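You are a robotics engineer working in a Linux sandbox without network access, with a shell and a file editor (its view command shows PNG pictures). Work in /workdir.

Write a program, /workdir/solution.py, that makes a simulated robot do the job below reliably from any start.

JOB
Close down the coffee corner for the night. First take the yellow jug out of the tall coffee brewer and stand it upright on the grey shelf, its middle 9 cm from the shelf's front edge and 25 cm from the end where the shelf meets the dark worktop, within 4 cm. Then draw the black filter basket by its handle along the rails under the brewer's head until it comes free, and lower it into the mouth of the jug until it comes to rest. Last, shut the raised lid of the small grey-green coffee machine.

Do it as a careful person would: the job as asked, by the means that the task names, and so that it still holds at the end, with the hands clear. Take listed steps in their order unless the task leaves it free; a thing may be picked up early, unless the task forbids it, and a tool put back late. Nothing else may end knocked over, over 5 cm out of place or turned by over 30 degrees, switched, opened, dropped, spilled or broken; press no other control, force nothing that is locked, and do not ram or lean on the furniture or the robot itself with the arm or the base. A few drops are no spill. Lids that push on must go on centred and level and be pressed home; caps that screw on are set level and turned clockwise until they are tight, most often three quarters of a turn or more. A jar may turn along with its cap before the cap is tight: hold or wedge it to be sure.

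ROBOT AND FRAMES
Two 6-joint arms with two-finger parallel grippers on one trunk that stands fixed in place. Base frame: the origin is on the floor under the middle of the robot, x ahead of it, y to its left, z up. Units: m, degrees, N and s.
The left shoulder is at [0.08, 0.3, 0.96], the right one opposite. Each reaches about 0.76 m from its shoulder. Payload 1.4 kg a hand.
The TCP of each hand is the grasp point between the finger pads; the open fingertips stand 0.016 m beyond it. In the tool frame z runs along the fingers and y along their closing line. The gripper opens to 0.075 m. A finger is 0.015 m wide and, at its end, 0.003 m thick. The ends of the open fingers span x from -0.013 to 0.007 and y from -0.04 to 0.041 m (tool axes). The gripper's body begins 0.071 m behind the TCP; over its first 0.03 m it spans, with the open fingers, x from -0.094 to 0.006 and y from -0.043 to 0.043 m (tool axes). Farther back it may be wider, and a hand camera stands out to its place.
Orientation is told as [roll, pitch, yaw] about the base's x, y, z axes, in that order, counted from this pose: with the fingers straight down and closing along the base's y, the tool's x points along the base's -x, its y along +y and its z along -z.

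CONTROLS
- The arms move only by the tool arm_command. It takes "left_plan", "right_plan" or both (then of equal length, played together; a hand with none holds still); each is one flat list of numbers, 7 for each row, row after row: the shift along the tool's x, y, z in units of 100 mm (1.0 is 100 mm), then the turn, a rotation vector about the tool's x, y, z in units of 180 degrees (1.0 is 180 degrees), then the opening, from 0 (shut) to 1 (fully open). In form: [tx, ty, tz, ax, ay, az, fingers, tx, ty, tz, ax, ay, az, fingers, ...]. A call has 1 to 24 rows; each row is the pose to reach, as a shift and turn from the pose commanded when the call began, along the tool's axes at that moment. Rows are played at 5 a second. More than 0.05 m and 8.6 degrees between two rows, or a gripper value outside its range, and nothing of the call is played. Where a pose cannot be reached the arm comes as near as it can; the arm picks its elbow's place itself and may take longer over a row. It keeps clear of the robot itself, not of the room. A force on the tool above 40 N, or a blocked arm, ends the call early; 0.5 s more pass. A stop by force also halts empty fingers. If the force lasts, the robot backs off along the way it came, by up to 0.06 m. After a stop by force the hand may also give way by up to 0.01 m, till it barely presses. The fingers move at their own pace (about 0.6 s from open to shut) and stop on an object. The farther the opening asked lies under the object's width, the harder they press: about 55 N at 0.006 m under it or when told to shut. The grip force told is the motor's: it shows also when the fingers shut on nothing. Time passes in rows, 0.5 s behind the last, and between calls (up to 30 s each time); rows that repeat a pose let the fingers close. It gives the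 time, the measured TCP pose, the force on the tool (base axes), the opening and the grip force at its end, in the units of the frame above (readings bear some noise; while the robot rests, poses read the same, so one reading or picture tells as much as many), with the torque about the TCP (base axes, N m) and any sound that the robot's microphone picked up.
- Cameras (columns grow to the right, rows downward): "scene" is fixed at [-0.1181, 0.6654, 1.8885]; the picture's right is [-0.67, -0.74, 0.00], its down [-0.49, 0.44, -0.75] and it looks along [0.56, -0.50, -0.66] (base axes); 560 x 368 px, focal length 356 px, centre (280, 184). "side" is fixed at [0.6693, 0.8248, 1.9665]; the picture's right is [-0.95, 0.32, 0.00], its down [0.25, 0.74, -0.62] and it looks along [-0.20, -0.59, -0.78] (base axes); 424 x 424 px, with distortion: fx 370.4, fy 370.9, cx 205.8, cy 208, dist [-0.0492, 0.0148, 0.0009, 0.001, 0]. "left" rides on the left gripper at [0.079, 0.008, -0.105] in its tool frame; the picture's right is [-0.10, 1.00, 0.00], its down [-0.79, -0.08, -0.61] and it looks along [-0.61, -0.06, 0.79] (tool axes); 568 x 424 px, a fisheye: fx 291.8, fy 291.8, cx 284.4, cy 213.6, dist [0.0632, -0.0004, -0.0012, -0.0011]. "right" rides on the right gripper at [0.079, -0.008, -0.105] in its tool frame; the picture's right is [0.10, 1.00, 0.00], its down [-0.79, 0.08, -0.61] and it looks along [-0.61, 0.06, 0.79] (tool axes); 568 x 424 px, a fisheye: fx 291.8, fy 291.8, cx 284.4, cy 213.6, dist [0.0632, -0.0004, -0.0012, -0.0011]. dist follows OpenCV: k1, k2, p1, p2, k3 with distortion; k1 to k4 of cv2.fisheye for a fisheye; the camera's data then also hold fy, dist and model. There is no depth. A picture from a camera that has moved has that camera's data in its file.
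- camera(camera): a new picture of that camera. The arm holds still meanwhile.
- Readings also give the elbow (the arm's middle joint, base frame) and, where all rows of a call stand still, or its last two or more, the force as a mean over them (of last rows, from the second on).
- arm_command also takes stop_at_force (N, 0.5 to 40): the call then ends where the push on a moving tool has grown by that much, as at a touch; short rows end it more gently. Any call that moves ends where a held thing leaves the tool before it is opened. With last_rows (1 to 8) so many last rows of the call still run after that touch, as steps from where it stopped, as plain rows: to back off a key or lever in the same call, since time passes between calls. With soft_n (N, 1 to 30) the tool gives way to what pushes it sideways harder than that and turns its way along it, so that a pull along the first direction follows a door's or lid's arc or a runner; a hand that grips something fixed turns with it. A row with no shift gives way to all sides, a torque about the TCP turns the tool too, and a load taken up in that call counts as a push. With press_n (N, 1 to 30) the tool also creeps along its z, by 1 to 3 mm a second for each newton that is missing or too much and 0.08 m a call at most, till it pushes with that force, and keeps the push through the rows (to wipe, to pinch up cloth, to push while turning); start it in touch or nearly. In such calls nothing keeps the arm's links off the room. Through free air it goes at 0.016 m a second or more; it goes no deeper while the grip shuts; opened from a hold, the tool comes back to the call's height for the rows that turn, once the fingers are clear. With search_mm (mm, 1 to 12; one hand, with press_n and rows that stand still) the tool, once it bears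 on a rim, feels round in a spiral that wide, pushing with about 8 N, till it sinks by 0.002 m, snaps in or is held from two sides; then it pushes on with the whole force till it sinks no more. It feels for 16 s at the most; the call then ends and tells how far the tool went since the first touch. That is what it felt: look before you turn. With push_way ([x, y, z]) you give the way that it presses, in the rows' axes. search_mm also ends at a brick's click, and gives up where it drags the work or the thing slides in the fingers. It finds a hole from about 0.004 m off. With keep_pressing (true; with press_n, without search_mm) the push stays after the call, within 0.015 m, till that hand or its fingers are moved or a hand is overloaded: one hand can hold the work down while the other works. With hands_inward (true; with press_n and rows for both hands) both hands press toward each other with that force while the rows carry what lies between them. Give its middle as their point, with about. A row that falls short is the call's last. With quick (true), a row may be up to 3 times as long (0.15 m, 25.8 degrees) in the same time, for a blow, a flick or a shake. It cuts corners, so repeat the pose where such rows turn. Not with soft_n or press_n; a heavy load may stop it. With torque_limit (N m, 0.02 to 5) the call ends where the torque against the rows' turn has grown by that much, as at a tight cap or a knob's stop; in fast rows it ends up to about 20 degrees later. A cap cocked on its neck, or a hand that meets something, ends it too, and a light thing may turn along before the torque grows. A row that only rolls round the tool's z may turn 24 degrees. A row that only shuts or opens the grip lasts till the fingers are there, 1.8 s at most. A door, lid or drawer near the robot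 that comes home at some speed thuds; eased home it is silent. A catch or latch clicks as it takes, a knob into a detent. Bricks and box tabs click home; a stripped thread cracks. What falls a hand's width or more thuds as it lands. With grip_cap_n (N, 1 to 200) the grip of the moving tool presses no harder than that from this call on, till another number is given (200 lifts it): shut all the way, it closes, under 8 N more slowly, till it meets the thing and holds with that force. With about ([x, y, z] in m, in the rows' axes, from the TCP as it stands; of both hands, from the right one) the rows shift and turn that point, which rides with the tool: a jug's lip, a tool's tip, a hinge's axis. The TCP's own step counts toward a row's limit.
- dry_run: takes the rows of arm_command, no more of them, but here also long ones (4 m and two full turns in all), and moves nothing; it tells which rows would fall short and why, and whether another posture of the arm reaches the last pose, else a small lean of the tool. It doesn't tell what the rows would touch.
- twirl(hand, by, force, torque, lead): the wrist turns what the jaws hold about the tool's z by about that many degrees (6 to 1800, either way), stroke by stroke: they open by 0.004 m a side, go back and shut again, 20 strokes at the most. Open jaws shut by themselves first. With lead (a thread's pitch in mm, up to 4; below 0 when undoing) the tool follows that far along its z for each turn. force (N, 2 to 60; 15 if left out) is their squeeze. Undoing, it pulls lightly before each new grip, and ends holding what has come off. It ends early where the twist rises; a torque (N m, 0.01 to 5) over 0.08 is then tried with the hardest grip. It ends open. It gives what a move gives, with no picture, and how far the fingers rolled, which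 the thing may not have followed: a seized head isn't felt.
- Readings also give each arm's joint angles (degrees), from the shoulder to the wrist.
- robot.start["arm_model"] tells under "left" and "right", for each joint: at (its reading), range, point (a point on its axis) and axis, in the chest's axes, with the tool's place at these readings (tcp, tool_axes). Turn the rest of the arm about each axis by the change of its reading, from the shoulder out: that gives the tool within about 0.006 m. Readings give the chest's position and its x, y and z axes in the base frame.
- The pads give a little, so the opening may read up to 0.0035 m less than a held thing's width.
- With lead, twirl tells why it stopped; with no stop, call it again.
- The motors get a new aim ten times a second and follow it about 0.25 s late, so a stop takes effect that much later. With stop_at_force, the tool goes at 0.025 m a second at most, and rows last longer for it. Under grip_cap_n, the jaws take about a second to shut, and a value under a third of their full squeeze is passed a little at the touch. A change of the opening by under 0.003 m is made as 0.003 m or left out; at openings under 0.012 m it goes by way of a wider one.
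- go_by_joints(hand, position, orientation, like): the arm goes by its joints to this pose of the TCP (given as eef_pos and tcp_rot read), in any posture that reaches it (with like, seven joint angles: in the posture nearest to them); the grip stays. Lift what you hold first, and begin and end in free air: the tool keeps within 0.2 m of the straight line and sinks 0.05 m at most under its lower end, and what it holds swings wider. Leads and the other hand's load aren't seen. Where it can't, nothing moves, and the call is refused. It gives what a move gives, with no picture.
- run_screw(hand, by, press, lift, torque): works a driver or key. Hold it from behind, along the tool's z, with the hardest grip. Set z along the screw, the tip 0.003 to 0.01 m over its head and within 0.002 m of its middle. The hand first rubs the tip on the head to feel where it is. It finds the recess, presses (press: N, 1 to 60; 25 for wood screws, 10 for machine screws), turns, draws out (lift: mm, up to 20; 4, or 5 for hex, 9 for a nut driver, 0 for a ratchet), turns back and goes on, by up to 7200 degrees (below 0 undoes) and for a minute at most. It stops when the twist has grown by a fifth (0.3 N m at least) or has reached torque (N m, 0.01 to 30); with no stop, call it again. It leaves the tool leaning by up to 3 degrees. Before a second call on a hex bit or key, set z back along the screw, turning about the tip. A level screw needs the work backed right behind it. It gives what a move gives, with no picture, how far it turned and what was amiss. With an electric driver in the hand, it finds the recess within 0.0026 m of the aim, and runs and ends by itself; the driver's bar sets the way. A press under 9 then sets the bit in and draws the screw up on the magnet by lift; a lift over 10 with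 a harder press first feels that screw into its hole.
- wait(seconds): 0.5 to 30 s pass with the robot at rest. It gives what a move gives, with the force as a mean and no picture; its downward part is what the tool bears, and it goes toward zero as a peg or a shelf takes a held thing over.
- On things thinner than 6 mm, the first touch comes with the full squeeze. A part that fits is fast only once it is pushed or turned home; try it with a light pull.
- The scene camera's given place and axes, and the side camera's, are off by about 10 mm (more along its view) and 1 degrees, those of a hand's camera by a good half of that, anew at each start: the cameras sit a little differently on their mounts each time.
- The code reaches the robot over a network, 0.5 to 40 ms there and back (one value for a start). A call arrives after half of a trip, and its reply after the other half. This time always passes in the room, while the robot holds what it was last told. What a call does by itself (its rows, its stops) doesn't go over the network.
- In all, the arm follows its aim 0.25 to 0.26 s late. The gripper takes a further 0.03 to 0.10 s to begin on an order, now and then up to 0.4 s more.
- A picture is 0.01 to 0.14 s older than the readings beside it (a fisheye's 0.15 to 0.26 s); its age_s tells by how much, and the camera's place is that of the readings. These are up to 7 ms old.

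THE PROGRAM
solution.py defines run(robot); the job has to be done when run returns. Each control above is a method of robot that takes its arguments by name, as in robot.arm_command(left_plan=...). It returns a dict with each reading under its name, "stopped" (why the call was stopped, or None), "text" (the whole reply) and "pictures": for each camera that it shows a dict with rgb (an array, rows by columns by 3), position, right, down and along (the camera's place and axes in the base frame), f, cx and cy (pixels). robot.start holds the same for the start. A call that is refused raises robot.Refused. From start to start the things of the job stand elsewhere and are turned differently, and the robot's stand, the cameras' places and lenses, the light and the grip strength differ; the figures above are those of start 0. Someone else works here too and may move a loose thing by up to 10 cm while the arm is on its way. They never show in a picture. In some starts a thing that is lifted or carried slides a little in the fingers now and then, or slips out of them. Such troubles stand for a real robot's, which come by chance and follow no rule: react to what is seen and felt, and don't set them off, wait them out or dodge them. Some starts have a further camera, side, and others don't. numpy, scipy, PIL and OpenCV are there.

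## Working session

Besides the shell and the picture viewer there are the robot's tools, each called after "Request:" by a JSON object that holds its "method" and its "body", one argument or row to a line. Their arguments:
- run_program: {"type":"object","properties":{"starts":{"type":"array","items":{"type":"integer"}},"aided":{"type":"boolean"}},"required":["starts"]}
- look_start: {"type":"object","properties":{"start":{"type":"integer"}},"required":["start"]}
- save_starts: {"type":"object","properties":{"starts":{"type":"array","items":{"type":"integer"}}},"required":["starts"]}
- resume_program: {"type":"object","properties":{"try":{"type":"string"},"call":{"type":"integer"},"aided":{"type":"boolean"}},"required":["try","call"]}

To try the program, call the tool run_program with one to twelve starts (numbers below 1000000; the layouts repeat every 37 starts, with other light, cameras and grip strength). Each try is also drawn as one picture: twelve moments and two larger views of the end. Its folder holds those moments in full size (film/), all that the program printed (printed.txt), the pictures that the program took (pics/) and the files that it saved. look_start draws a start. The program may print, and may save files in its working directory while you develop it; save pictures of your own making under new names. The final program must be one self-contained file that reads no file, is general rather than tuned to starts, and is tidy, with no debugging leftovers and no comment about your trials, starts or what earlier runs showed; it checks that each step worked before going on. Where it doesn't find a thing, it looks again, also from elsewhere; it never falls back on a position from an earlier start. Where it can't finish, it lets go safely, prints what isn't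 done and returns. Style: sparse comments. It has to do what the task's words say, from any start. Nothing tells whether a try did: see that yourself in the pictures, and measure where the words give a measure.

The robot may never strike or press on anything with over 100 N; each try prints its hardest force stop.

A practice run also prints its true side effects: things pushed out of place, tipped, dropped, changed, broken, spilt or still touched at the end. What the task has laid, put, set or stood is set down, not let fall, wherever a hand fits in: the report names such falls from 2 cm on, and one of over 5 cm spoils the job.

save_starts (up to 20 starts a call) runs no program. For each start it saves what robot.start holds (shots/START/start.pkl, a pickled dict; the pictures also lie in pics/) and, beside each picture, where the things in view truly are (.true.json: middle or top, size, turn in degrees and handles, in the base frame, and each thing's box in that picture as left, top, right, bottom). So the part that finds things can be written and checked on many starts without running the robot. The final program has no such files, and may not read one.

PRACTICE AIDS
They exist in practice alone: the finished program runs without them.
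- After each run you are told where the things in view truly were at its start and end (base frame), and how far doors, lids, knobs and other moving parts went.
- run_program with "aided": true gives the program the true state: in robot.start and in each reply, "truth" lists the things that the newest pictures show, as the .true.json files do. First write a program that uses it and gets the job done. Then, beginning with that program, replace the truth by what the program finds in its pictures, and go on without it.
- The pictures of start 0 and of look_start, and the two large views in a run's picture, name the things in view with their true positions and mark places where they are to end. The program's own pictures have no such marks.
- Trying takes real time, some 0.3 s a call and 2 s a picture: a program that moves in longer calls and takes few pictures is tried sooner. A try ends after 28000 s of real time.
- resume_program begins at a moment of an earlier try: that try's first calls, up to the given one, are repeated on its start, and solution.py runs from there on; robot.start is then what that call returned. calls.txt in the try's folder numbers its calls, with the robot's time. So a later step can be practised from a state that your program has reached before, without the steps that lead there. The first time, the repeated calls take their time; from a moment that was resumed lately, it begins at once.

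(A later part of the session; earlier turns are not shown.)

```bash
cd /workdir; cat src/e_job.py
```

```text
from d_plan import *

STANDING = [0.007, 0.007, 0.001, 0.004, 0.004, 0.1]
DRAWN = BASKET_HOME - 0.15 * X
HOVER = 0.115
FORCES = (12, 20, 28, 34, 40, 46)


def persist(step, tries):
    for left in reversed(range(tries)):
        try:
            return step()
        except Setback as trouble:
            if not left:
                raise
            print(f'Trying again, as {trouble}.')


class Job(Planner):
    def __init__(self, robot):
        cameras = [Camera(picture) for name, picture in robot.start['pictures'].items() if name in ('scene', 'side')]
        origin = max((find_corner(camera, np.array([0.43, 0.56, SHELF_HEIGHT]), 0.3) for camera in cameras), key=lambda fit: fit[0])[1]
        origin[2] = SHELF_HEIGHT
        super().__init__([Hand(robot, name, origin) for name in ('left', 'right')])
        self.busy, self.doubted, self.lodged, self.seated, self.latched = None, None, None, False, False

    def room(self):
        basket = self.busy.held if self.busy and self.busy.load and self.basket is None else self.basket
        basket_in = basket is not None and norm(basket[:3, 3] - BASKET_HOME) < 0.006
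        return corner_shape(self.lid, basket_in).behind(self.jug, None if basket_in else basket)

    def see(self, hand):
        return hand.align(hand.look(), self.room())[1]

    def get_bearings(self):
        for hand in self.hands:
            if hand.T[2, 3] < 0.1:
                back = shifted(hand.T, min(hand.base[0] + 0.22 - hand.T[0, 3], 0) * X)
                hand.move(back, shifted(back, (-0.015, 0, 0.07)), step=0.025, rest=0)
            for aside in (0, 15, -15):
                hand.move(hand.near_base(bearing((0.15, -0.62, 0) - hand.base) + aside), step=0.03, turn=7)
                match, view = hand.align(hand.look(), self.room(), (0.02, 0.03))
                if match > 0.48:
                    break
            else:
                raise Setback('the coffee corner is not to be seen')
            self.lid = lid_angle(view, self.lid)
            hand.move(self.home(hand), step=0.035, turn=8, rest=0)

    def go(self, hand, goal):
        """Takes an empty hand to a pose in free air, once the other is out of the way."""
        if self.busy and self.busy.load:
            raise Setback(f'the {self.busy.load.names[0]} cannot be put down safely')
        if self.busy not in (None, hand):
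            self.park()
        self.busy = hand
        hand.move(*self.route(hand, goal), step=0.03, turn=7)

    def park(self):
        if self.busy:
            self.go(self.busy, self.home(self.busy))
            self.busy = None

    def grasp(self, hand, frame, grip):
        for T in frame @ np.array(grip.way):
            hand.move(T, step=0.012)
            hand.settle(T)
        hand.set_grip(0)
        if not hand.holds(grip):
            raise Setback(f'the fingers missed the {grip.part}')

    def let_go(self, hand, grip):
        hand.load = None
        hand.set_grip(grip.opening)
        way = between(hand.T @ inverse(grip.way[-1]) @ np.array(grip.way[::-1]), 0.012)
        way = way[np.cumprod(hand.room_left(way) > 1) > 0]
        if len(way):
            hand.move(*way, step=0.016)

    def bear(self, hand, frames, step=0.016, turn=4, within=None):
        """Takes what is held through these poses of its own."""
        if hand.opening < 0.003:
            raise Setback(f'the {hand.load.names[0]} has slipped out')
        way = [hand.holding_at(frame) for frame in frames]
        hand.move(*way, step=step, turn=turn)
        if within:
            hand.settle(way[-1], within)
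        return way[-1]

    def set_down(self, hand, frame):
        """Lowers what is held till the hand no longer sags under it; gives its pose."""
        T, load = hand.holding_at(frame), hand.load
        hand.move(T, step=0.005, rest=0)
        hand.load = None
        try:
            for _ in range(4):
                hand.move(T, step=0.004, turn=1)
                sag = T[2, 3] - hand.T[2, 3]
                if sag < 0.006:
                    hand.confirm(T)
                    return hand.T @ load.frame
                T = shifted(T, -sag * Z)
        finally:
            hand.load = load
        raise Setback(f'the {load.names[0]} finds no support')

    def note_jug(self, foot, yaw):
        self.jug = pose((*foot[:2], ground(foot)), rot(Z, yaw))
        if self.lodged is not None:
            self.basket = self.jug @ self.lodged

    def vantages(self, place):
        hands = sorted(self.hands, key=lambda hand: norm(hand.base - place))
        for azimuth, distance in ((20, 0.2), (-20, 0.2), (None, None), (-40, 0.24), (40, 0.24)):
            if azimuth is None:
                choices = [(hands[1], hands[1].near_base(bearing(place - hands[1].base)))]
            else:
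                spot = place * [1, 1, 0] - distance * heading(azimuth)
                choices = [(hand, tool(spot + (0.1 + 0.004 * dip) * Z, azimuth, dip)) for hand in hands for dip in (42, 35, 28)]
            yield from itertools.islice((choice for choice in choices if self.strain(choice[0], choice[1][None], FULL_OPENING)[0] < 0.4), 1)

    def match_jug(self, view, jug, loop=True):
        basket = None if self.lodged is None else shifted(self.basket, (jug - self.jug)[:3, 3])
        return fit_jug(view, jug, STANDING, loop, basket=basket)

    def sight_jug(self, view, around):
        """The match, and the place where a picture shows the foot of the standing jug."""
        fits = [self.match_jug(view, pose(spot_jug(view, around, 0.2)), loop=False)]
        if self.jug is not None:
            fits.append(self.match_jug(view, self.jug))
        match, jug = max(fits, key=lambda fit: fit[0])
        return match, jug[:3, 3]

    def weigh_sightings(self, sightings):
        """Notes the jug's pose; gives the number of pictures that agree with it and whether they show its handle."""
        def votes(foot):
            return sum(loop_votes(view, foot, corner_shape(self.lid, False)) for view, _ in sightings)

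        foot = cross_bearings(sightings[-2:])
        fits = [(view, *self.match_jug(view, pose(foot, rot(Z, loop_bearing(votes(foot)))))) for view, _ in sightings]
        sightings = [(view, jug[:3, 3]) for view, match, jug in fits if match > 0.48 and norm(jug[:3, 3] - foot) < 0.025]
        if not sightings:
            return 0, False
        foot = cross_bearings(sightings)
        self.note_jug(foot, loop_bearing(votes(foot)))
        return len(sightings), votes(foot).max() > 3

    def sight_basket(self, view):
        """Whether the picture shows the basket resting in the jug's mouth."""
        match, basket = fit_basket(view, self.basket, [0.004, 0.004, 0.004, 0.05, 0.05, 0.08], jug=self.jug)
        return match > 0.38 and gap(basket, self.basket)[0] < 0.018 and tilt(basket) < 15

    def survey(self):
        """Finds the standing jug from two sides, and from more while its handle or the basket in it stays out of sight."""
        places = [np.array([0.12, BREWER_Y, 0]), JUG_GOAL]
        if self.jug is not None:
            places.sort(key=lambda place: norm(place - self.jug[:3, 3]))
        self.seated = False
        for place in places:
            sightings, agreeing = [], 0
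            for hand, T in self.vantages(place):
                hand.grip = FULL_OPENING
                self.go(hand, T)
                view = self.see(hand)
                match, foot = self.sight_jug(view, place)
                if match < 0.3:
                    continue
                sightings.append((view, foot))
                agreeing, shows_handle = self.weigh_sightings(sightings)
                if agreeing and self.lodged is not None:
                    self.seated = self.seated or self.sight_basket(view)
                if agreeing > 1 and shows_handle and (self.seated or self.lodged is None):
                    break
            if agreeing:
                return
        raise Setback('the jug is not to be found standing')

    def refit_jug(self, view):
        """A last look before the grip. A poor view is passed over once a new survey has found the jug unmoved."""
        match, jug = self.match_jug(view, self.jug)
        distance, angle = gap(jug, self.jug)
        if match > 0.42 and distance < 0.02 and angle < 20:
            self.note_jug(jug[:3, 3], bearing(jug[:3, 0]))
        elif self.doubted is None or gap(self.doubted, self.jug)[0] > 0.006:
            self.doubted = self.jug
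            raise Setback('the jug does not seem to be where it was')

    def feel_jug(self, hand, grip):
        """Learns from a picture how the jug sits in the hand. A bigger slide has to fit clearly better."""
        if not hand.holds(grip):
            raise Setback('the jug has slipped out')
        view, pinch, best = hand.look(), inverse(hand.load.frame), 0.38
        jug, basket = hand.held, None if self.lodged is None else hand.held @ self.lodged
        for slide, pivot in ((0.006, 0), (0.014, 0.06), (0.02, 0.2)):
            spread = np.r_[0.004, 0.004, slide, 0.05 + pivot * (0.25 + abs(pinch[:3, 1]))]
            match, fitted = fit_jug(view, jug, spread, grip.part == 'loop', pinch[:3, 3], basket)
            if match > best + 0.04:
                best, hand.load = match, hand.load._replace(frame=inverse(hand.T) @ fitted)

    def jug_load(self, grip):
        return jug_load(grip, self.lodged)

    def plan_jug(self):
        """A carry to the goal if a hand can make it; else a turn of the jug that brings its handle to the front."""
        foot, deep = self.jug[:3, 3], list(loop_grips(True))
        corners = [foot + 0.015 * Z, JUG_GOAL + 0.04 * Z, JUG_GOAL + 0.015 * Z]
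        if foot[1] < MACHINE_Y:
            corners[1:1] = (-0.04, 0.3 * foot[1] + 0.7 * (BREWER_Y + 0.03), 0.075), (-0.04, -0.5, 0.095), (0.04, -0.35, 0.085)
        _, hand, grip, frames = self.best_carry('jug', self.usable_grips('jug', deep, 0.012, 5), self.jug_load, strung(*corners))
        if hand:
            aim = JUG_GOAL - 0.013 * frames[-1][:3, 0] - frames[-1][:3, 3]
            return hand, grip, frames[:-1] + [shifted(frames[-1], aim * [1, 1, 0])]
        spots = [(0.045, BREWER_Y + 0.005, 0), (0.07, BREWER_Y + 0.005, 0)] if foot[1] < MACHINE_Y else [JUG_GOAL] * 2
        out, rest = np.array(spots) + (foot[2] + 0.007) * Z
        places = np.r_[strung(foot + 0.007 * Z, out, step=0.02), [out] * 9, [rest] * 2]
        choices = self.usable_grips('jug', [*deep, *loop_grips(False), *rim_grips()], 0.004, 20)
        _, hand, grip, frames = self.best_carry('jug', choices, self.jug_load, places, lambda yaw: 0.1 * np.maximum(abs(wrap(yaw - 150)) - 15, 0))
        if hand:
            return hand, grip, frames
        raise Setback('no hand can get at the jug')

    def carry_jug(self, hand, grip, way):
        """In short legs with a look before each, as the jug may slide in the fingers."""
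        for leg in np.array_split(way, len(way) // 6 + 1):
            self.feel_jug(hand, grip)
            hand.confirm(self.bear(hand, leg))
        self.feel_jug(hand, grip)
        self.note_jug(way[-1][:3, 3], bearing(way[-1][:3, 0]))
        self.set_down(hand, self.jug)

    def deliver_jug(self, hand, grip, frames):
        """After a snag the jug goes on higher up; after a second one, back to where it stood."""
        way = frames[1:]
        for direction in (1, -1, None):
            try:
                return self.carry_jug(hand, grip, way)
            except Setback:
                if direction is None or not hand.holds(grip):
                    raise
            way = frames[max(nearest(frames, hand.held) - 2, 0)::direction]
            way = [frame if ground(frame[:3, 3]) else shifted(frame, 0.06 * Z) for frame in way] + way[-1:]

    def move_jug(self):
        hand, grip, frames = self.plan_jug()
        hand.grip = grip.opening
        self.go(hand, self.jug @ grip.way[0])
        self.refit_jug(self.see(hand))
        frames.insert(0, shifted(self.jug, (frames[0][2, 3] - self.jug[2, 3]) * Z))
        try:
            self.grasp(hand, self.jug, grip)
            hand.load = self.jug_load(inverse(self.jug) @ hand.T)
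            self.feel_jug(hand, grip)
            self.bear(hand, frames[:1], 0.005, 1, within=0.006)
            self.deliver_jug(hand, grip, frames)
        except Setback:
            if hand.load:
                self.note_jug(hand.held[:3, 3], bearing(hand.held[:3, 0]))
                if hand.holds(grip):
                    if self.jug[0, 3] < 0.035:
                        raise
                    self.set_down(hand, self.jug)
            self.let_go(hand, grip)
            raise
        self.let_go(hand, grip)

    def jug_error(self):
        """How far the jug's middle, taken between its axis and its handle, is from the goal."""
        return norm(carry(self.jug, 0.013 * X) - JUG_GOAL)

    def plan_basket(self):
        low, mouth = DRAWN - 0.04 * Z, carry(self.jug, JUG_H * Z)

        def can_draw(hand, grip):
            poses = between([pose(p) @ grip.way[-1] for p in (self.basket[:3, 3], DRAWN, low)], 0.01)
            return np.isfinite(self.strain(hand, poses, 0.02, touching=('basket',))).all()

        choices = [choice for choice in self.usable_grips('basket', basket_grips(), 0.004, 40) if can_draw(*choice[1:])]
        places = strung(low, (-0.04, -0.65, 0.33), (-0.02, -0.45, 0.32), mouth + HOVER * Z)
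        descent = strung(mouth + HOVER * Z, mouth + 0.012 * Z)
        _, hand, grip, frames = self.best_carry('basket', choices[:6] + choices[-3:], basket_load, np.r_[places, descent])
        if not hand:
            raise Setback('no hand can carry the basket')
        return hand, grip, [pose(low)] + frames[:len(places)], frames[-1][:3, :3]

    def find_basket(self, hand, grip):
        """Looks how far the basket sits in its rails, and brings the hand in front of its handle."""
        start = self.basket @ grip.way[0]
        for T in (start, hand.near_base(bearing(BASKET_HOME - hand.base)) @ pose(R=rot(Y, -20)), shifted(start, -0.04 * Z)):
            self.go(hand, T)
            match, basket = fit_basket(self.see(hand), self.basket, [0.02, 0.002, 0.002, 0.01, 0.01, 0.01], free=False)
            if match > 0.4 and basket[0, 3] < BASKET_HOME[0] + 0.015:
                break
        else:
            raise Setback('the basket is not to be seen in its rails')
        self.basket = in_rails(basket)
        if T is not start:
            self.go(hand, self.basket @ grip.way[0])
            self.see(hand)

    def feel_basket(self, hand, grip, view):
        """Learns from a picture how the basket sits in the hand."""
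        if not hand.holds(grip):
            raise Setback('the basket has slipped out')
        pinch = inverse(hand.load.frame)
        match, basket = fit_basket(view, hand.held, np.r_[0.005, 0.002, 0.002, 0.03 + 0.08 * abs(pinch[:3, 1])], about=pinch[:3, 3], jug=self.jug)
        if match > 0.42:
            hand.load = hand.load._replace(frame=inverse(hand.T) @ basket)

    def draw_basket(self, hand, grip):
        self.grasp(hand, self.basket, grip)
        hand.load = basket_load(inverse(self.basket) @ hand.T)
        try:
            self.bear(hand, [pose(DRAWN)], 0.008)
            self.feel_basket(hand, grip, hand.look())
        finally:
            self.basket = in_rails(hand.held)
        self.bear(hand, [pose(DRAWN)], 0.008, within=0.005)
        self.basket = None

    def carry_basket(self, hand, grip, frames):
        """Halts short of the jug, as a basket that has drooped in the fingers would brush its rim."""
        way = frames[nearest(frames, hand.held):]
        hand.confirm(self.bear(hand, way[:-5] or way[:1]))
        self.feel_basket(hand, grip, hand.look())
        hand.confirm(self.bear(hand, way[-5:]))

    def watch_jug(self, hand):
        """The idle hand looks whether the jug still stands where it did."""
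        sightings = []
        for aside in (25, 45):
            hand.move(hand.near_base(bearing(JUG_GOAL - hand.base) + aside * hand.side), step=0.03, turn=7)
            view = self.see(hand)
            match, foot = self.sight_jug(view, self.jug[:3, 3])
            if match > 0.45:
                sightings.append((view, foot))
                if norm(foot - self.jug[:3, 3]) < 0.015:
                    break
        else:
            if sightings:
                self.note_jug(cross_bearings(sightings), bearing(self.jug[:3, 0]))
        hand.move(self.home(hand), step=0.035, turn=8, rest=0)
        if not sightings:
            raise Setback('the jug is not to be seen on the shelf')

    def over_jug(self, height, turn):
        return pose(carry(self.jug, (JUG_H + height) * Z) - 0.004 * turn[:, 0], turn)

    def lower_basket(self, hand, grip, turn):
        self.bear(hand, [self.over_jug(HOVER, turn)])
        self.watch_jug(self.other(hand))
        self.feel_basket(hand, grip, self.see(hand))
        self.bear(hand, [self.over_jug(HOVER - 0.02, turn)], within=0.006)
        self.bear(hand, [self.over_jug(0.055, turn)], 0.008)
        view = hand.look()
        self.feel_basket(hand, grip, view)
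        match, jug = fit_jug(view, self.jug, [0.008, 0.008, 0.004, 0.01, 0.01, 0.001], about=JUG_H * Z, basket=hand.held)
        if match > 0.45:
            self.note_jug(carry(jug, JUG_H * Z), bearing(self.jug[:3, 0]))
        self.bear(hand, [self.over_jug(0.04, turn)], 0.008, within=0.004)
        basket = self.set_down(hand, self.over_jug(-0.006, turn))
        if gap(basket, self.over_jug(0.003, turn))[0] > 0.022:
            raise Setback('the basket does not sink into the jug')

    def enter_rails(self, hand, grip):
        """Feels for the slots with the basket's ears, which must go in and then bear it."""
        self.feel_basket(hand, grip, self.see(hand))
        entered = pose(DRAWN + 0.04 * X)
        for lift in (0.007, 0.01, 0.004, 0.013, 0.007):
            self.bear(hand, [pose(DRAWN + lift * Z)], 0.008, within=0.003)
            self.bear(hand, [shifted(entered, lift * Z), shifted(entered, -0.02 * Z)], 0.002)
            if gap(hand.held, entered)[0] < 0.009:
                return
            self.bear(hand, [pose(DRAWN - 0.02 * Z)], 0.008)
        raise Setback('the basket does not go back into its rails')

    def return_basket(self, hand, grip, frames):
        """The basket cannot stand by itself, so it goes back the way it came."""
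        if self.basket is None:
            back = frames[nearest(frames, hand.held)::-1]
            self.bear(hand, [shifted(hand.held, (back[0][2, 3] - hand.held[2, 3]) * Z), *back])
            self.enter_rails(hand, grip)
        self.bear(hand, [in_rails(hand.held), pose(BASKET_HOME - 0.008 * X)], 0.006)
        self.basket = in_rails(hand.held)

    def release_basket(self, hand, grip, turn):
        if self.basket is None:
            self.basket = self.over_jug(0, turn)
            self.lodged = inverse(self.jug) @ self.basket
        self.let_go(hand, grip)

    def move_basket(self):
        hand, grip, frames, turn = self.plan_basket()
        hand.grip = grip.opening
        self.find_basket(hand, grip)
        try:
            self.draw_basket(hand, grip)
            self.bear(hand, frames[:1], 0.008)
            persist(lambda: self.carry_basket(hand, grip, frames), 2)
            persist(lambda: self.lower_basket(hand, grip, turn), 3)
        except Setback:
            if hand.load and hand.holds(grip):
                self.return_basket(hand, grip, frames)
            self.release_basket(hand, grip, turn)
            raise
        self.release_basket(hand, grip, turn)

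    def place_jug_and_basket(self):
        """Looks how things stand and takes the step that is due, till the jug is on its place with the basket in it."""
        for _ in range(7):
            self.survey()
            if self.jug_error() > (0.018 if self.lodged is None else 0.024):
                self.move_jug()
            elif self.lodged is None:
                self.move_basket()
            elif self.seated:
                return
            else:
                raise Setback('the basket is not to be seen in the jug')
        raise Setback('the jug does not get to its place')

    def lid_way(self, hand, azimuth):
        """Narrow fingers over the lid's tab and down along its arc. They point up a little, more where the reach is short."""
        way = []
        for angle, lift in [(self.lid, 0.014)] + [(angle, -0.003) for angle in np.linspace(self.lid, 0, 9)]:
            edge = carry(lid_pose(angle), TAB_EDGE) + lift * Z
            poses = np.array([tool(edge, azimuth, dip) @ pose((-0.007, 0, 0.02 - angle / 3000)) for dip in range(-6, -36, -1)])
            way.append(poses[np.argmax(hand.room_left(poses) > 7)])
        return np.array([shifted(way[0], -0.08 * heading(azimuth))] + way)

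    def press(self, hand, T, force):
        """Winds the soft arm up against what lies under the fingers and eases off again, all in one call."""
        shares = np.r_[np.linspace(0.1, 1, 10), 1, 1, np.linspace(0.9, 0, 10), 0]
        try:
            hand.play(np.concatenate([hand.commands(T[None], Load((), np.eye(4), None, (0, 0, -0.02), -force * share)) for share in shares]))
        except Setback:
            hand.move(T, step=0.01)

    def shut_lid(self):
        options = []
        for hand, azimuth in itertools.product(self.hands, range(-40, 41, 5)):
            way = self.lid_way(hand, azimuth)
            if self.leeway(hand, way, 0.014, touching=('lid',))[1].min() > 0.022:
                options.append((way[2, 2, 2] + 0.002 * abs(azimuth), hand, azimuth))
        if not options:
            raise Setback('no hand reaches the lid')
        _, hand, azimuth = min(options, key=lambda option: option[0])
        hand.grip = 0.014
        self.go(hand, self.lid_way(hand, azimuth)[0])
        self.lid = lid_angle(self.see(hand), self.lid)
        way, hand.clicked = self.lid_way(hand, azimuth), False
        try:
            hand.move(*way[:2], step=0.012)
            hand.move(*way[2:], step=0.007, turn=2)
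            for force in FORCES:
                if not hand.clicked:
                    self.press(hand, way[-1], force)
        finally:
            hand.move(shifted(hand.T, 0.02 * Z), shifted(hand.T, 0.03 * Z - 0.11 * heading(azimuth)), step=0.015)
        self.lid = 0
        self.lid = lid_angle(self.see(hand), 0)
        self.latched = self.lid <= 6 and hand.clicked
        if not self.latched:
            raise Setback('the lid has not latched')

    def undone(self):
        steps = {'standing the jug on its place': self.jug is not None and self.jug_error() < 0.027,
                 'lowering the basket into the jug': self.seated, 'shutting the lid': self.latched}
        return [step for step, done in steps.items() if not done]


def run(robot):
    job = Job(robot)
    try:
        persist(job.get_bearings, 2)
        persist(job.place_jug_and_basket, 8)
        persist(job.shut_lid, 3)
    except Setback as trouble:
        print(f'Giving up, as {trouble}. Not done: {"; ".join(job.undone())}.')
    try:
        persist(job.park, 2)
    except Setback as trouble:
        print(f'The hands are not drawn back, as {trouble}.')
```

```bash
cd /workdir; cat src/a_geo.py src/c_hand.py
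```

```text
"""Closes down the coffee corner: jug onto the shelf, filter basket into the jug, pad machine's lid shut.

Room coordinates have the base's axes and start at the shelf's top front corner next to the dark worktop.
"""
import contextlib
import copy
import itertools
from collections import namedtuple

import cv2
import numpy as np
from scipy.sparse.csgraph import dijkstra
from scipy.spatial import KDTree
from scipy.spatial.transform import Rotation

X, Y, Z = np.eye(3)
DOWN = np.diag([-1.0, 1, -1])

SHELF_HEIGHT = 0.9
WALL_Y, BREWER_Y, MACHINE_Y = -0.961, -0.805, -0.588
PLATE_Z = 0.028
JUG_R, JUG_WALL, JUG_H = 0.0665, 0.004, 0.19
LOOP_R, LOOP_LOW, LOOP_HIGH, BAR_R = 0.109, 0.045, 0.165, 0.0075
JUG_GOAL = np.array([0.09, -0.25, 0])
BASKET_HOME = np.array([0.126, BREWER_Y, 0.401])
HANDLE_BOX = (-0.148, -0.0105, -0.008), (-0.062, 0.0105, 0.008)
EARS_BOX = (-0.058, -0.0865, 0.007), (0.058, 0.0865, 0.013)
HINGE, TAB_EDGE = np.array([0.225, MACHINE_Y, 0.285]), np.array([-0.162, 0, 0.017])
LID_BOX = (-0.1417, -0.0671, 0), (0.0163, 0.0671, 0.0181)
UPPER_ARM, FOREARM, WRIST_LINK, HAND_LENGTH, HAND_OFFSET = 0.264, 0.2523, 0.0739, 0.1665, 0.0438
FULL_OPENING = 0.075

Load = namedtuple('Load', 'names frame balls middle weight')
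Grip = namedtuple('Grip', 'part way opening width merit')


class Setback(Exception):
    """A step has not worked; it may be tried again."""


def norm(v):
    return np.linalg.norm(v, axis=-1)


def unit(v):
    return v / (norm(v)[..., None] + 1e-12)


def dot(a, b):
    return np.sum(a * b, -1)


def wrap(degrees):
    return (degrees + 180) % 360 - 180


def rot(axis, degrees):
    return Rotation.from_rotvec(np.radians(degrees) * axis).as_matrix()


def heading(degrees):
    return rot(Z, degrees)[:, 0]


def bearing(v):
    return np.degrees(np.arctan2(v[..., 1], v[..., 0]))


def pose(p=(0, 0, 0), R=np.eye(3)):
    T = np.eye(4)
    T[:3, :3], T[:3, 3] = R, p
    return T


def tool(p, azimuth, dip, roll=0):
    return pose(p, rot(Z, azimuth) @ rot(Y, dip - 90) @ DOWN @ rot(Z, roll))


def shifted(T, v):
    return pose(v) @ T


def backed(T, distance):
    return T @ pose(-distance * Z)


def carry(T, points):
    return points @ T[:3, :3].T + T[:3, 3]


def inverse(T):
    return np.linalg.inv(T)


def gap(A, B):
    turn = Rotation.from_matrix(A[:3, :3].T @ B[:3, :3]).magnitude()
    return norm(A[:3, 3] - B[:3, 3]), np.degrees(turn)


def nearest(poses, T):
    return np.argmin([np.dot(gap(T, other), (1, 0.002)) for other in poses])


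def tilt(T):
    return np.degrees(np.arccos(np.clip(T[2, 2], -1, 1)))


def between(way, step=0.02, turn=5):
    """The poses along straight lines through the given ones, the first left out."""
    poses = []
    for A, B in zip(way, way[1:]):
        distance, angle = gap(A, B)
        count = max(1, int(np.ceil(max(distance / step, angle / turn))))
        share = np.arange(1, count + 1)[:, None] / count
        spin = Rotation.from_matrix(A[:3, :3].T @ B[:3, :3]).as_rotvec()
        T = np.tile(np.eye(4), (count, 1, 1))
        T[:, :3, :3] = A[:3, :3] @ Rotation.from_rotvec(share * spin).as_matrix()
        T[:, :3, 3] = A[:3, 3] + share * (B[:3, 3] - A[:3, 3])
        poses.append(T)
    return np.concatenate(poses)


def posture(base, T):
    """For many tool poses: the room left to the arm's limits (mm or degrees) and where its joints lie."""
    p, x, z = T[:, :3, 3], T[:, :3, 0], T[:, :3, 2]
    wrist = p - HAND_OFFSET * x - HAND_LENGTH * z
    out = unit((wrist - base) * [1, 1, 0])
    across = np.cross(Z, out)
    link = unit(z - dot(z, across)[:, None] * across)
    knuckle = wrist - WRIST_LINK * link
    shoulder = base + 0.02 * out
    far, high = dot(knuckle - shoulder, out), knuckle[:, 2] - base[2]
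    stretch = np.hypot(far, high)
    bend = np.arccos(np.clip((stretch ** 2 - UPPER_ARM ** 2 - FOREARM ** 2) / (2 * UPPER_ARM * FOREARM), -1, 1))
    rise = np.arctan2(high, far) + np.arctan2(FOREARM * np.sin(bend), UPPER_ARM + FOREARM * np.cos(bend))
    under = np.cross(across, link)
    pitch = wrap(np.degrees(rise - bend - np.arctan2(link[:, 2], dot(link, out))) - 13.8)
    yaw = np.degrees(np.arcsin(np.clip(dot(z, across), -1, 1)))
    roll = np.degrees(np.arctan2(dot(x, np.cross(z, under)), dot(x, under)))
    room = np.min([(UPPER_ARM + FOREARM - stretch) * 1000, 178 - np.degrees(rise), 161 - np.degrees(bend),
                   88 - abs(pitch), 88 - abs(yaw), 118 - abs(roll), (dot(wrist - base, out) - 0.035) * 500], 0)
    elbow = shoulder + UPPER_ARM * (np.cos(rise)[:, None] * out + np.sin(rise)[:, None] * Z)
    return room, dict(shoulder=shoulder, elbow=elbow, knuckle=knuckle, wrist=wrist, link=link, across=across, up=-under)


def braced(base, T, load):
    """The poses to command so that the arm sags to the given ones under a load."""
    j, raised = posture(base, T)[1], T.copy()
    weight_at = (T @ load.frame @ [*load.middle, 1])[:, :3]
    joints = [(T[:, :3, 2], 'wrist', 10), (j['up'], 'wrist', 10), (j['across'], 'knuckle', 40), (j['across'], 'elbow', 80), (j['across'], 'shoulder', 80)]
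    for axis, name, stiffness in joints:
        torque = dot(axis, np.cross(weight_at - j[name], load.weight * Z))
        spin = Rotation.from_rotvec(axis * torque[:, None] / stiffness)
        raised[:, :3, :3], raised[:, :3, 3] = spin.as_matrix() @ raised[:, :3, :3], j[name] + spin.apply(raised[:, :3, 3] - j[name])
    return raised


def beads(a, b, count, radius):
    return np.c_[np.linspace(a, b, count), np.full(count, radius)]


def finger_balls(opening):
    parts = []
    for sign in (1, -1):
        def at(x, y, z):
            return x, sign * (opening / 2 + y), z
        parts += [beads(at(0.005, 0.001, 0.015), at(0.005, 0.001, -0.05), 9, 0.0015),
                  beads(at(-0.008, 0.001, 0.015), at(-0.046, 0.001, -0.042), 7, 0.0015),
                  beads(at(0.005, 0.005, -0.015), at(0.005, 0.02, -0.052), 5, 0.002)]
    return np.concatenate(parts)


def palm_balls(opening):
    parts = [beads((-0.044, 0, -0.095), (-0.044, 0, -0.17), 4, 0.031), beads((-0.082, 0, -0.08), (-0.082, 0, -0.088), 2, 0.014),
             beads((0.02, 0, -0.11), (0.06, 0, -0.11), 3, 0.008), beads((0.088, -0.006, -0.11), (0.088, 0.006, -0.11), 2, 0.02)]
    for y, z in [(0, -0.067), (0.02, -0.067), (0.037, -0.067), (opening / 2 + 0.016, -0.058)]:
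        parts += [beads((0, sign * y, z), (-0.088, sign * y, z), 6, 0.007) for sign in {1, -1 if y else 1}]
    return np.concatenate(parts)


def placed(T, balls):
    centres = np.einsum('nij,mj->nmi', T[:, :3, :3], balls[:, :3]) + T[:, None, :3, 3]
    return np.concatenate([centres, np.broadcast_to(balls[:, 3:], centres.shape[:2] + (1,))], -1)


def arm_balls(joints):
    j, balls = joints, []
    for a, b, count, radius in (('shoulder', 'elbow', 5, 0.045), ('elbow', 'knuckle', 8, 0.04), ('knuckle', 'wrist', 3, 0.034)):
        balls += [(j[a] + share * (j[b] - j[a]), radius) for share in np.linspace(0, 1, count, endpoint=False)]
    balls.append((j['wrist'] + 0.062 * j['up'], 0.036))
    for angle in np.arange(10) * np.pi / 5:
        balls.append((j['wrist'] + 0.089 * j['up'] + 0.028 * (np.cos(angle) * j['link'] + np.sin(angle) * j['across']), 0.008))
    return np.stack([np.c_[centre, np.full(len(centre), radius)] for centre, radius in balls], 1)


def basket_load(grip):
    parts = [beads((-0.053, y, 0.008), (0.053, y, 0.008), 4, 0.007) for y in (-0.082, 0.082)]
    for angle in range(0, 360, 30):
        parts.append(beads(0.022 * heading(angle) - 0.063 * Z, 0.057 * heading(angle) + 0.007 * Z, 3, 0.008))
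    return Load(('basket',), inverse(grip), np.concatenate(parts), (-0.02, 0, -0.02), 2.2)


def jug_load(grip, basket=None):
    parts = [beads((LOOP_R, 0, LOOP_LOW), (LOOP_R, 0, LOOP_HIGH), 5, BAR_R)]
    for angle in range(0, 360, 20):
        side = (JUG_R - 0.008) * heading(angle)
        parts.append(beads(side + 0.008 * Z, side + (JUG_H - 0.008) * Z, 4, 0.008))
    if basket is None:
        return Load(('jug',), inverse(grip), np.concatenate(parts), (0.005, 0, 0.08), 3.1)
    parts.append(placed(basket[None], np.r_[basket_load(grip).balls, beads(-0.14 * X, -0.07 * X, 4, 0.012)])[0])
    return Load(('jug', 'basket'), inverse(grip), np.concatenate(parts), (0, 0, 0.12), 5.3)


def to_box(P, lo, hi):
    return np.sqrt(sum((P[..., k] - np.clip(P[..., k], lo[k], hi[k])) ** 2 for k in range(3)))


def to_drum(P, x, y, z0, z1, r0, r1):
    height = np.clip(P[..., 2], z0, z1)
    side = np.hypot(P[..., 0] - x, P[..., 1] - y) - r0 - (r1 - r0) * (height - z0) / (z1 - z0)
    return np.hypot(np.maximum(side, 0), P[..., 2] - height)


def to_jug_wall(P):
    return np.hypot(np.hypot(P[..., 0], P[..., 1]) - JUG_R + JUG_WALL / 2, P[..., 2] - np.clip(P[..., 2], 0, JUG_H)) - JUG_WALL / 2


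def to_jug_loop(P):
    bars = [to_box(P, (JUG_R, 0, z), (LOOP_R, 0, z)) for z in (LOOP_LOW, LOOP_HIGH)]
    return np.min(bars + [to_box(P, (LOOP_R, 0, LOOP_LOW), (LOOP_R, 0, LOOP_HIGH))], 0) - BAR_R


def to_jug(P):
    return np.minimum(to_jug_wall(P), to_jug_loop(P))


def to_basket(P):
    return np.min([to_drum(P, 0, 0, -0.071, 0.015, 0.03, 0.065), to_box(P, *HANDLE_BOX),
                   to_box(P, *EARS_BOX)], 0)


def to_lid(P):
    return np.minimum(to_box(P, *LID_BOX), to_box(P, (-0.16, -0.02, -0.015), (-0.14, 0.02, 0.012)))


def centred(y, x0, x1, half, z0, z1):
    return (x0, y - half, z0), (x1, y + half, z1)


FLOORS = [((0, WALL_Y, -0.9), (0.41, 0, 0)), ((-0.21, 0, -0.9), (0.41, 1, 0)), centred(BREWER_Y, 0.027, 0.38, 0.098, 0, PLATE_Z)]
BLOCKS = [((0.008, -1.5, -0.9), (1, WALL_Y, 1.5)),
          ((0.012, WALL_Y, 0.05), (0.12, -0.95, 0.14)), ((0.048, WALL_Y, 0.01), (0.092, -0.925, 0.125)),
          centred(BREWER_Y, 0.22, 0.38, 0.099, 0, 0.45), centred(BREWER_Y, 0.027, 0.38, 0.101, 0.43, 0.56),
          centred(BREWER_Y + 0.085, 0.049, 0.22, 0.015, 0.4, 0.43), centred(BREWER_Y - 0.085, 0.049, 0.22, 0.015, 0.4, 0.43),
          centred(BREWER_Y - 0.062, 0.018, 0.03, 0.012, 0.48, 0.504),
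          centred(MACHINE_Y, 0.08, 0.35, 0.069, 0.165, 0.268), centred(MACHINE_Y, 0.071, 0.08, 0.012, 0.188, 0.212),
          centred(MACHINE_Y, 0.19, 0.35, 0.069, 0, 0.27), centred(MACHINE_Y, 0.067, 0.35, 0.075, 0, 0.022),
          centred(MACHINE_Y, 0.1, 0.17, 0.025, 0.14, 0.17)]
DRUMS = [(0.275, -0.407, 0, 0.41, 0.076, 0.076), (0.173, -0.461, 0.08, 0.27, 0.015, 0.015), (0.325, -0.27, 0, 0.255, 0.053, 0.053)]


def to_floors(P):
    return np.min([to_box(P, *box) for box in FLOORS], 0)


def to_furniture(P):
    distance, near = np.full(P.shape[:-1], 0.1), P[..., 0] > -0.09
    Q = np.asfortranarray(P[near])
    distance[near] = np.min([to_box(Q, *box) for box in BLOCKS] + [to_drum(Q, *drum) for drum in DRUMS], 0)
    return distance


def lid_pose(angle):
    return pose(HINGE, rot(Y, angle))


def in_rails(basket):
    return pose((min(basket[0, 3], BASKET_HOME[0]), *BASKET_HOME[1:]))


def clearance(balls, distance, frame=np.eye(4)):
    return (distance(carry(inverse(frame), balls[..., :3])) - balls[..., 3]).min(-1)


from b_see import *

LEANS = np.array([pose(R=rot(sign * axis, angle)) for angle in range(15) for axis in (Z, Y, X) for sign in (1, -1)])


class Hand:
    """One arm. Its readings are off a little; the offset is learnt anew from each look at the corner."""

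    def __init__(self, robot, name, origin):
        self.robot, self.name, self.origin = robot, name, origin
        self.side = 1 if name == 'left' else -1
        self.base = np.array([0.06, 0.3 * self.side, 0.96]) - origin
        self.shift, self.turn = np.zeros(3), np.eye(3)
        self.read(robot.start)
        self.aim, self.grip, self.load, self.clicked = self.reading, self.opening, None, False
        self.mount = camera_mount(robot.start['pictures'][name], self.side, self.opening)

    def read(self, reply):
        turn = Rotation.from_euler('xyz', reply[self.name + '_tcp_rot'], degrees=True).as_matrix()
        self.reading = pose(reply[self.name + '_eef_pos'] - self.origin, turn @ DOWN)
        self.opening, self.joints = reply[self.name + '_opening'], reply[self.name + '_joint angles']

    @property
    def T(self):
        return self.true(self.reading)

    @property
    def held(self):
        return self.T @ self.load.frame

    def near_base(self, azimuth):
        return tool(self.base + 0.26 * heading(azimuth) + 0.19 * Z, azimuth, 50)

    def true(self, reading):
        return pose(reading[:3, 3] + self.shift, self.turn @ reading[:3, :3])

    def as_read(self, T):
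        reading = np.array(T)
        reading[..., :3, :3], reading[..., :3, 3] = self.turn.T @ T[..., :3, :3], T[..., :3, 3] - self.shift
        return reading

    def commands(self, poses, load):
        return self.as_read(poses) if load is None else braced(self.base, self.as_read(poses), load)

    def room_left(self, poses, load=None):
        return posture(self.base, self.commands(poses, load))[0]

    def holding_at(self, frame):
        """The tool pose that puts the held thing there, leaning it a little if the arm's limits ask for that."""
        options = pose(frame[:3, 3]) @ LEANS @ pose(R=frame[:3, :3]) @ inverse(self.load.frame)
        return options[np.argmax(self.room_left(options, self.load) > 2)]

    def balls(self, poses, opening):
        """The fingers, and the rest of the arm, as balls."""
        joints = posture(self.base + self.shift, poses)[1]
        return placed(poses, finger_balls(opening)), np.concatenate([placed(poses, palm_balls(opening)), arm_balls(joints)], 1)

    def play(self, aims):
        for first in range(0, len(aims), 24):
            rows = inverse(self.aim) @ aims[first:first + 24]
            plan = np.c_[10 * rows[:, :3, 3], Rotation.from_matrix(rows[:, :3, :3]).as_rotvec() / np.pi,
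                         np.full(len(rows), min(self.grip / FULL_OPENING, 1))]
            try:
                reply = self.robot.arm_command(**{self.name + '_plan': plan.ravel().tolist()})
            except self.robot.Refused as refusal:
                raise Setback(f'the {self.name} arm would not move ({refusal})')
            self.read(reply)
            self.clicked |= 'click' in reply['text']
            self.aim = aims[first:first + 24][-1]
            trouble = reply['stopped'] or 'out of reach' in reply['text'] and 'at the end of its reach'
            if trouble:
                only_sagged = self.load and 'blocked;' in trouble and gap(self.reading, self.aim)[0] < 0.075
                self.renew_aim()
                if not only_sagged:
                    raise Setback(f'the {self.name} arm came to a halt ({trouble})')

    def renew_aim(self):
        """Rows count from the commanded pose, which a stop changes; so a known one is commanded outright."""
        self.aim = self.commands(self.T[None], self.load)[0]
        turn = Rotation.from_matrix(self.aim[:3, :3] @ DOWN).as_euler('xyz', degrees=True)
        with contextlib.suppress(self.robot.Refused):
            self.read(self.robot.go_by_joints(hand=self.name, position=(self.aim[:3, 3] + self.origin).tolist(),
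                                              orientation=turn.tolist(), like=list(self.joints)))

    def command(self, way, step=0.02, turn=5, rest=2):
        aims = between([self.aim, *way], step, turn)
        self.play(np.concatenate([aims] + [aims[-1:]] * rest))

    def move(self, *way, **pace):
        self.command(self.commands(np.array(way), self.load), **pace)

    def confirm(self, target):
        distance, angle = gap(self.T, target)
        if distance > 0.04 or angle > 9:
            raise Setback(f'the {self.name} hand is held up')

    def settle(self, target, within=0.002):
        """Works off the friction and sag that keep the tool from its target."""
        wanted = self.as_read(target)
        for _ in range(2):
            self.confirm(target)
            distance, angle = gap(self.reading, wanted)
            shift, turn = (wanted - self.reading)[:3, 3], wanted[:3, :3] @ self.reading[:3, :3].T
            aim = pose(self.aim[:3, 3] + shift, turn @ self.aim[:3, :3])
            if (distance < within and angle < 500 * within) or gap(aim, self.reading)[0] > 0.045:
                return
            self.command([aim])

        self.grip = opening
        self.play(np.array([self.aim] * 4))

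    def holds(self, grip):
        return self.grip == 0 and grip.width[0] < self.opening < grip.width[1]

    def look(self):
        view = Camera(self.robot.camera(camera=self.name)['pictures'][self.name], self.mount)
        for part in hand_parts(self.side, self.opening):
            view.blot(part)
        return view.at(self.T @ self.mount)

    def align(self, view, shape, spread=(0.007, 0.03)):
        """Learns the readings' offset from where the corner shows in a picture; gives the match and the corrected view."""
        match, fitted = locate(shape, view, view.grey, np.repeat(spread, 3), self.T[:3, 3])
        if match < 0.4:
            return match, view
        T = fitted.T @ inverse(self.mount)
        self.shift, self.turn = T[:3, 3] - self.reading[:3, 3], T[:3, :3] @ self.reading[:3, :3].T
        return match, fitted
```

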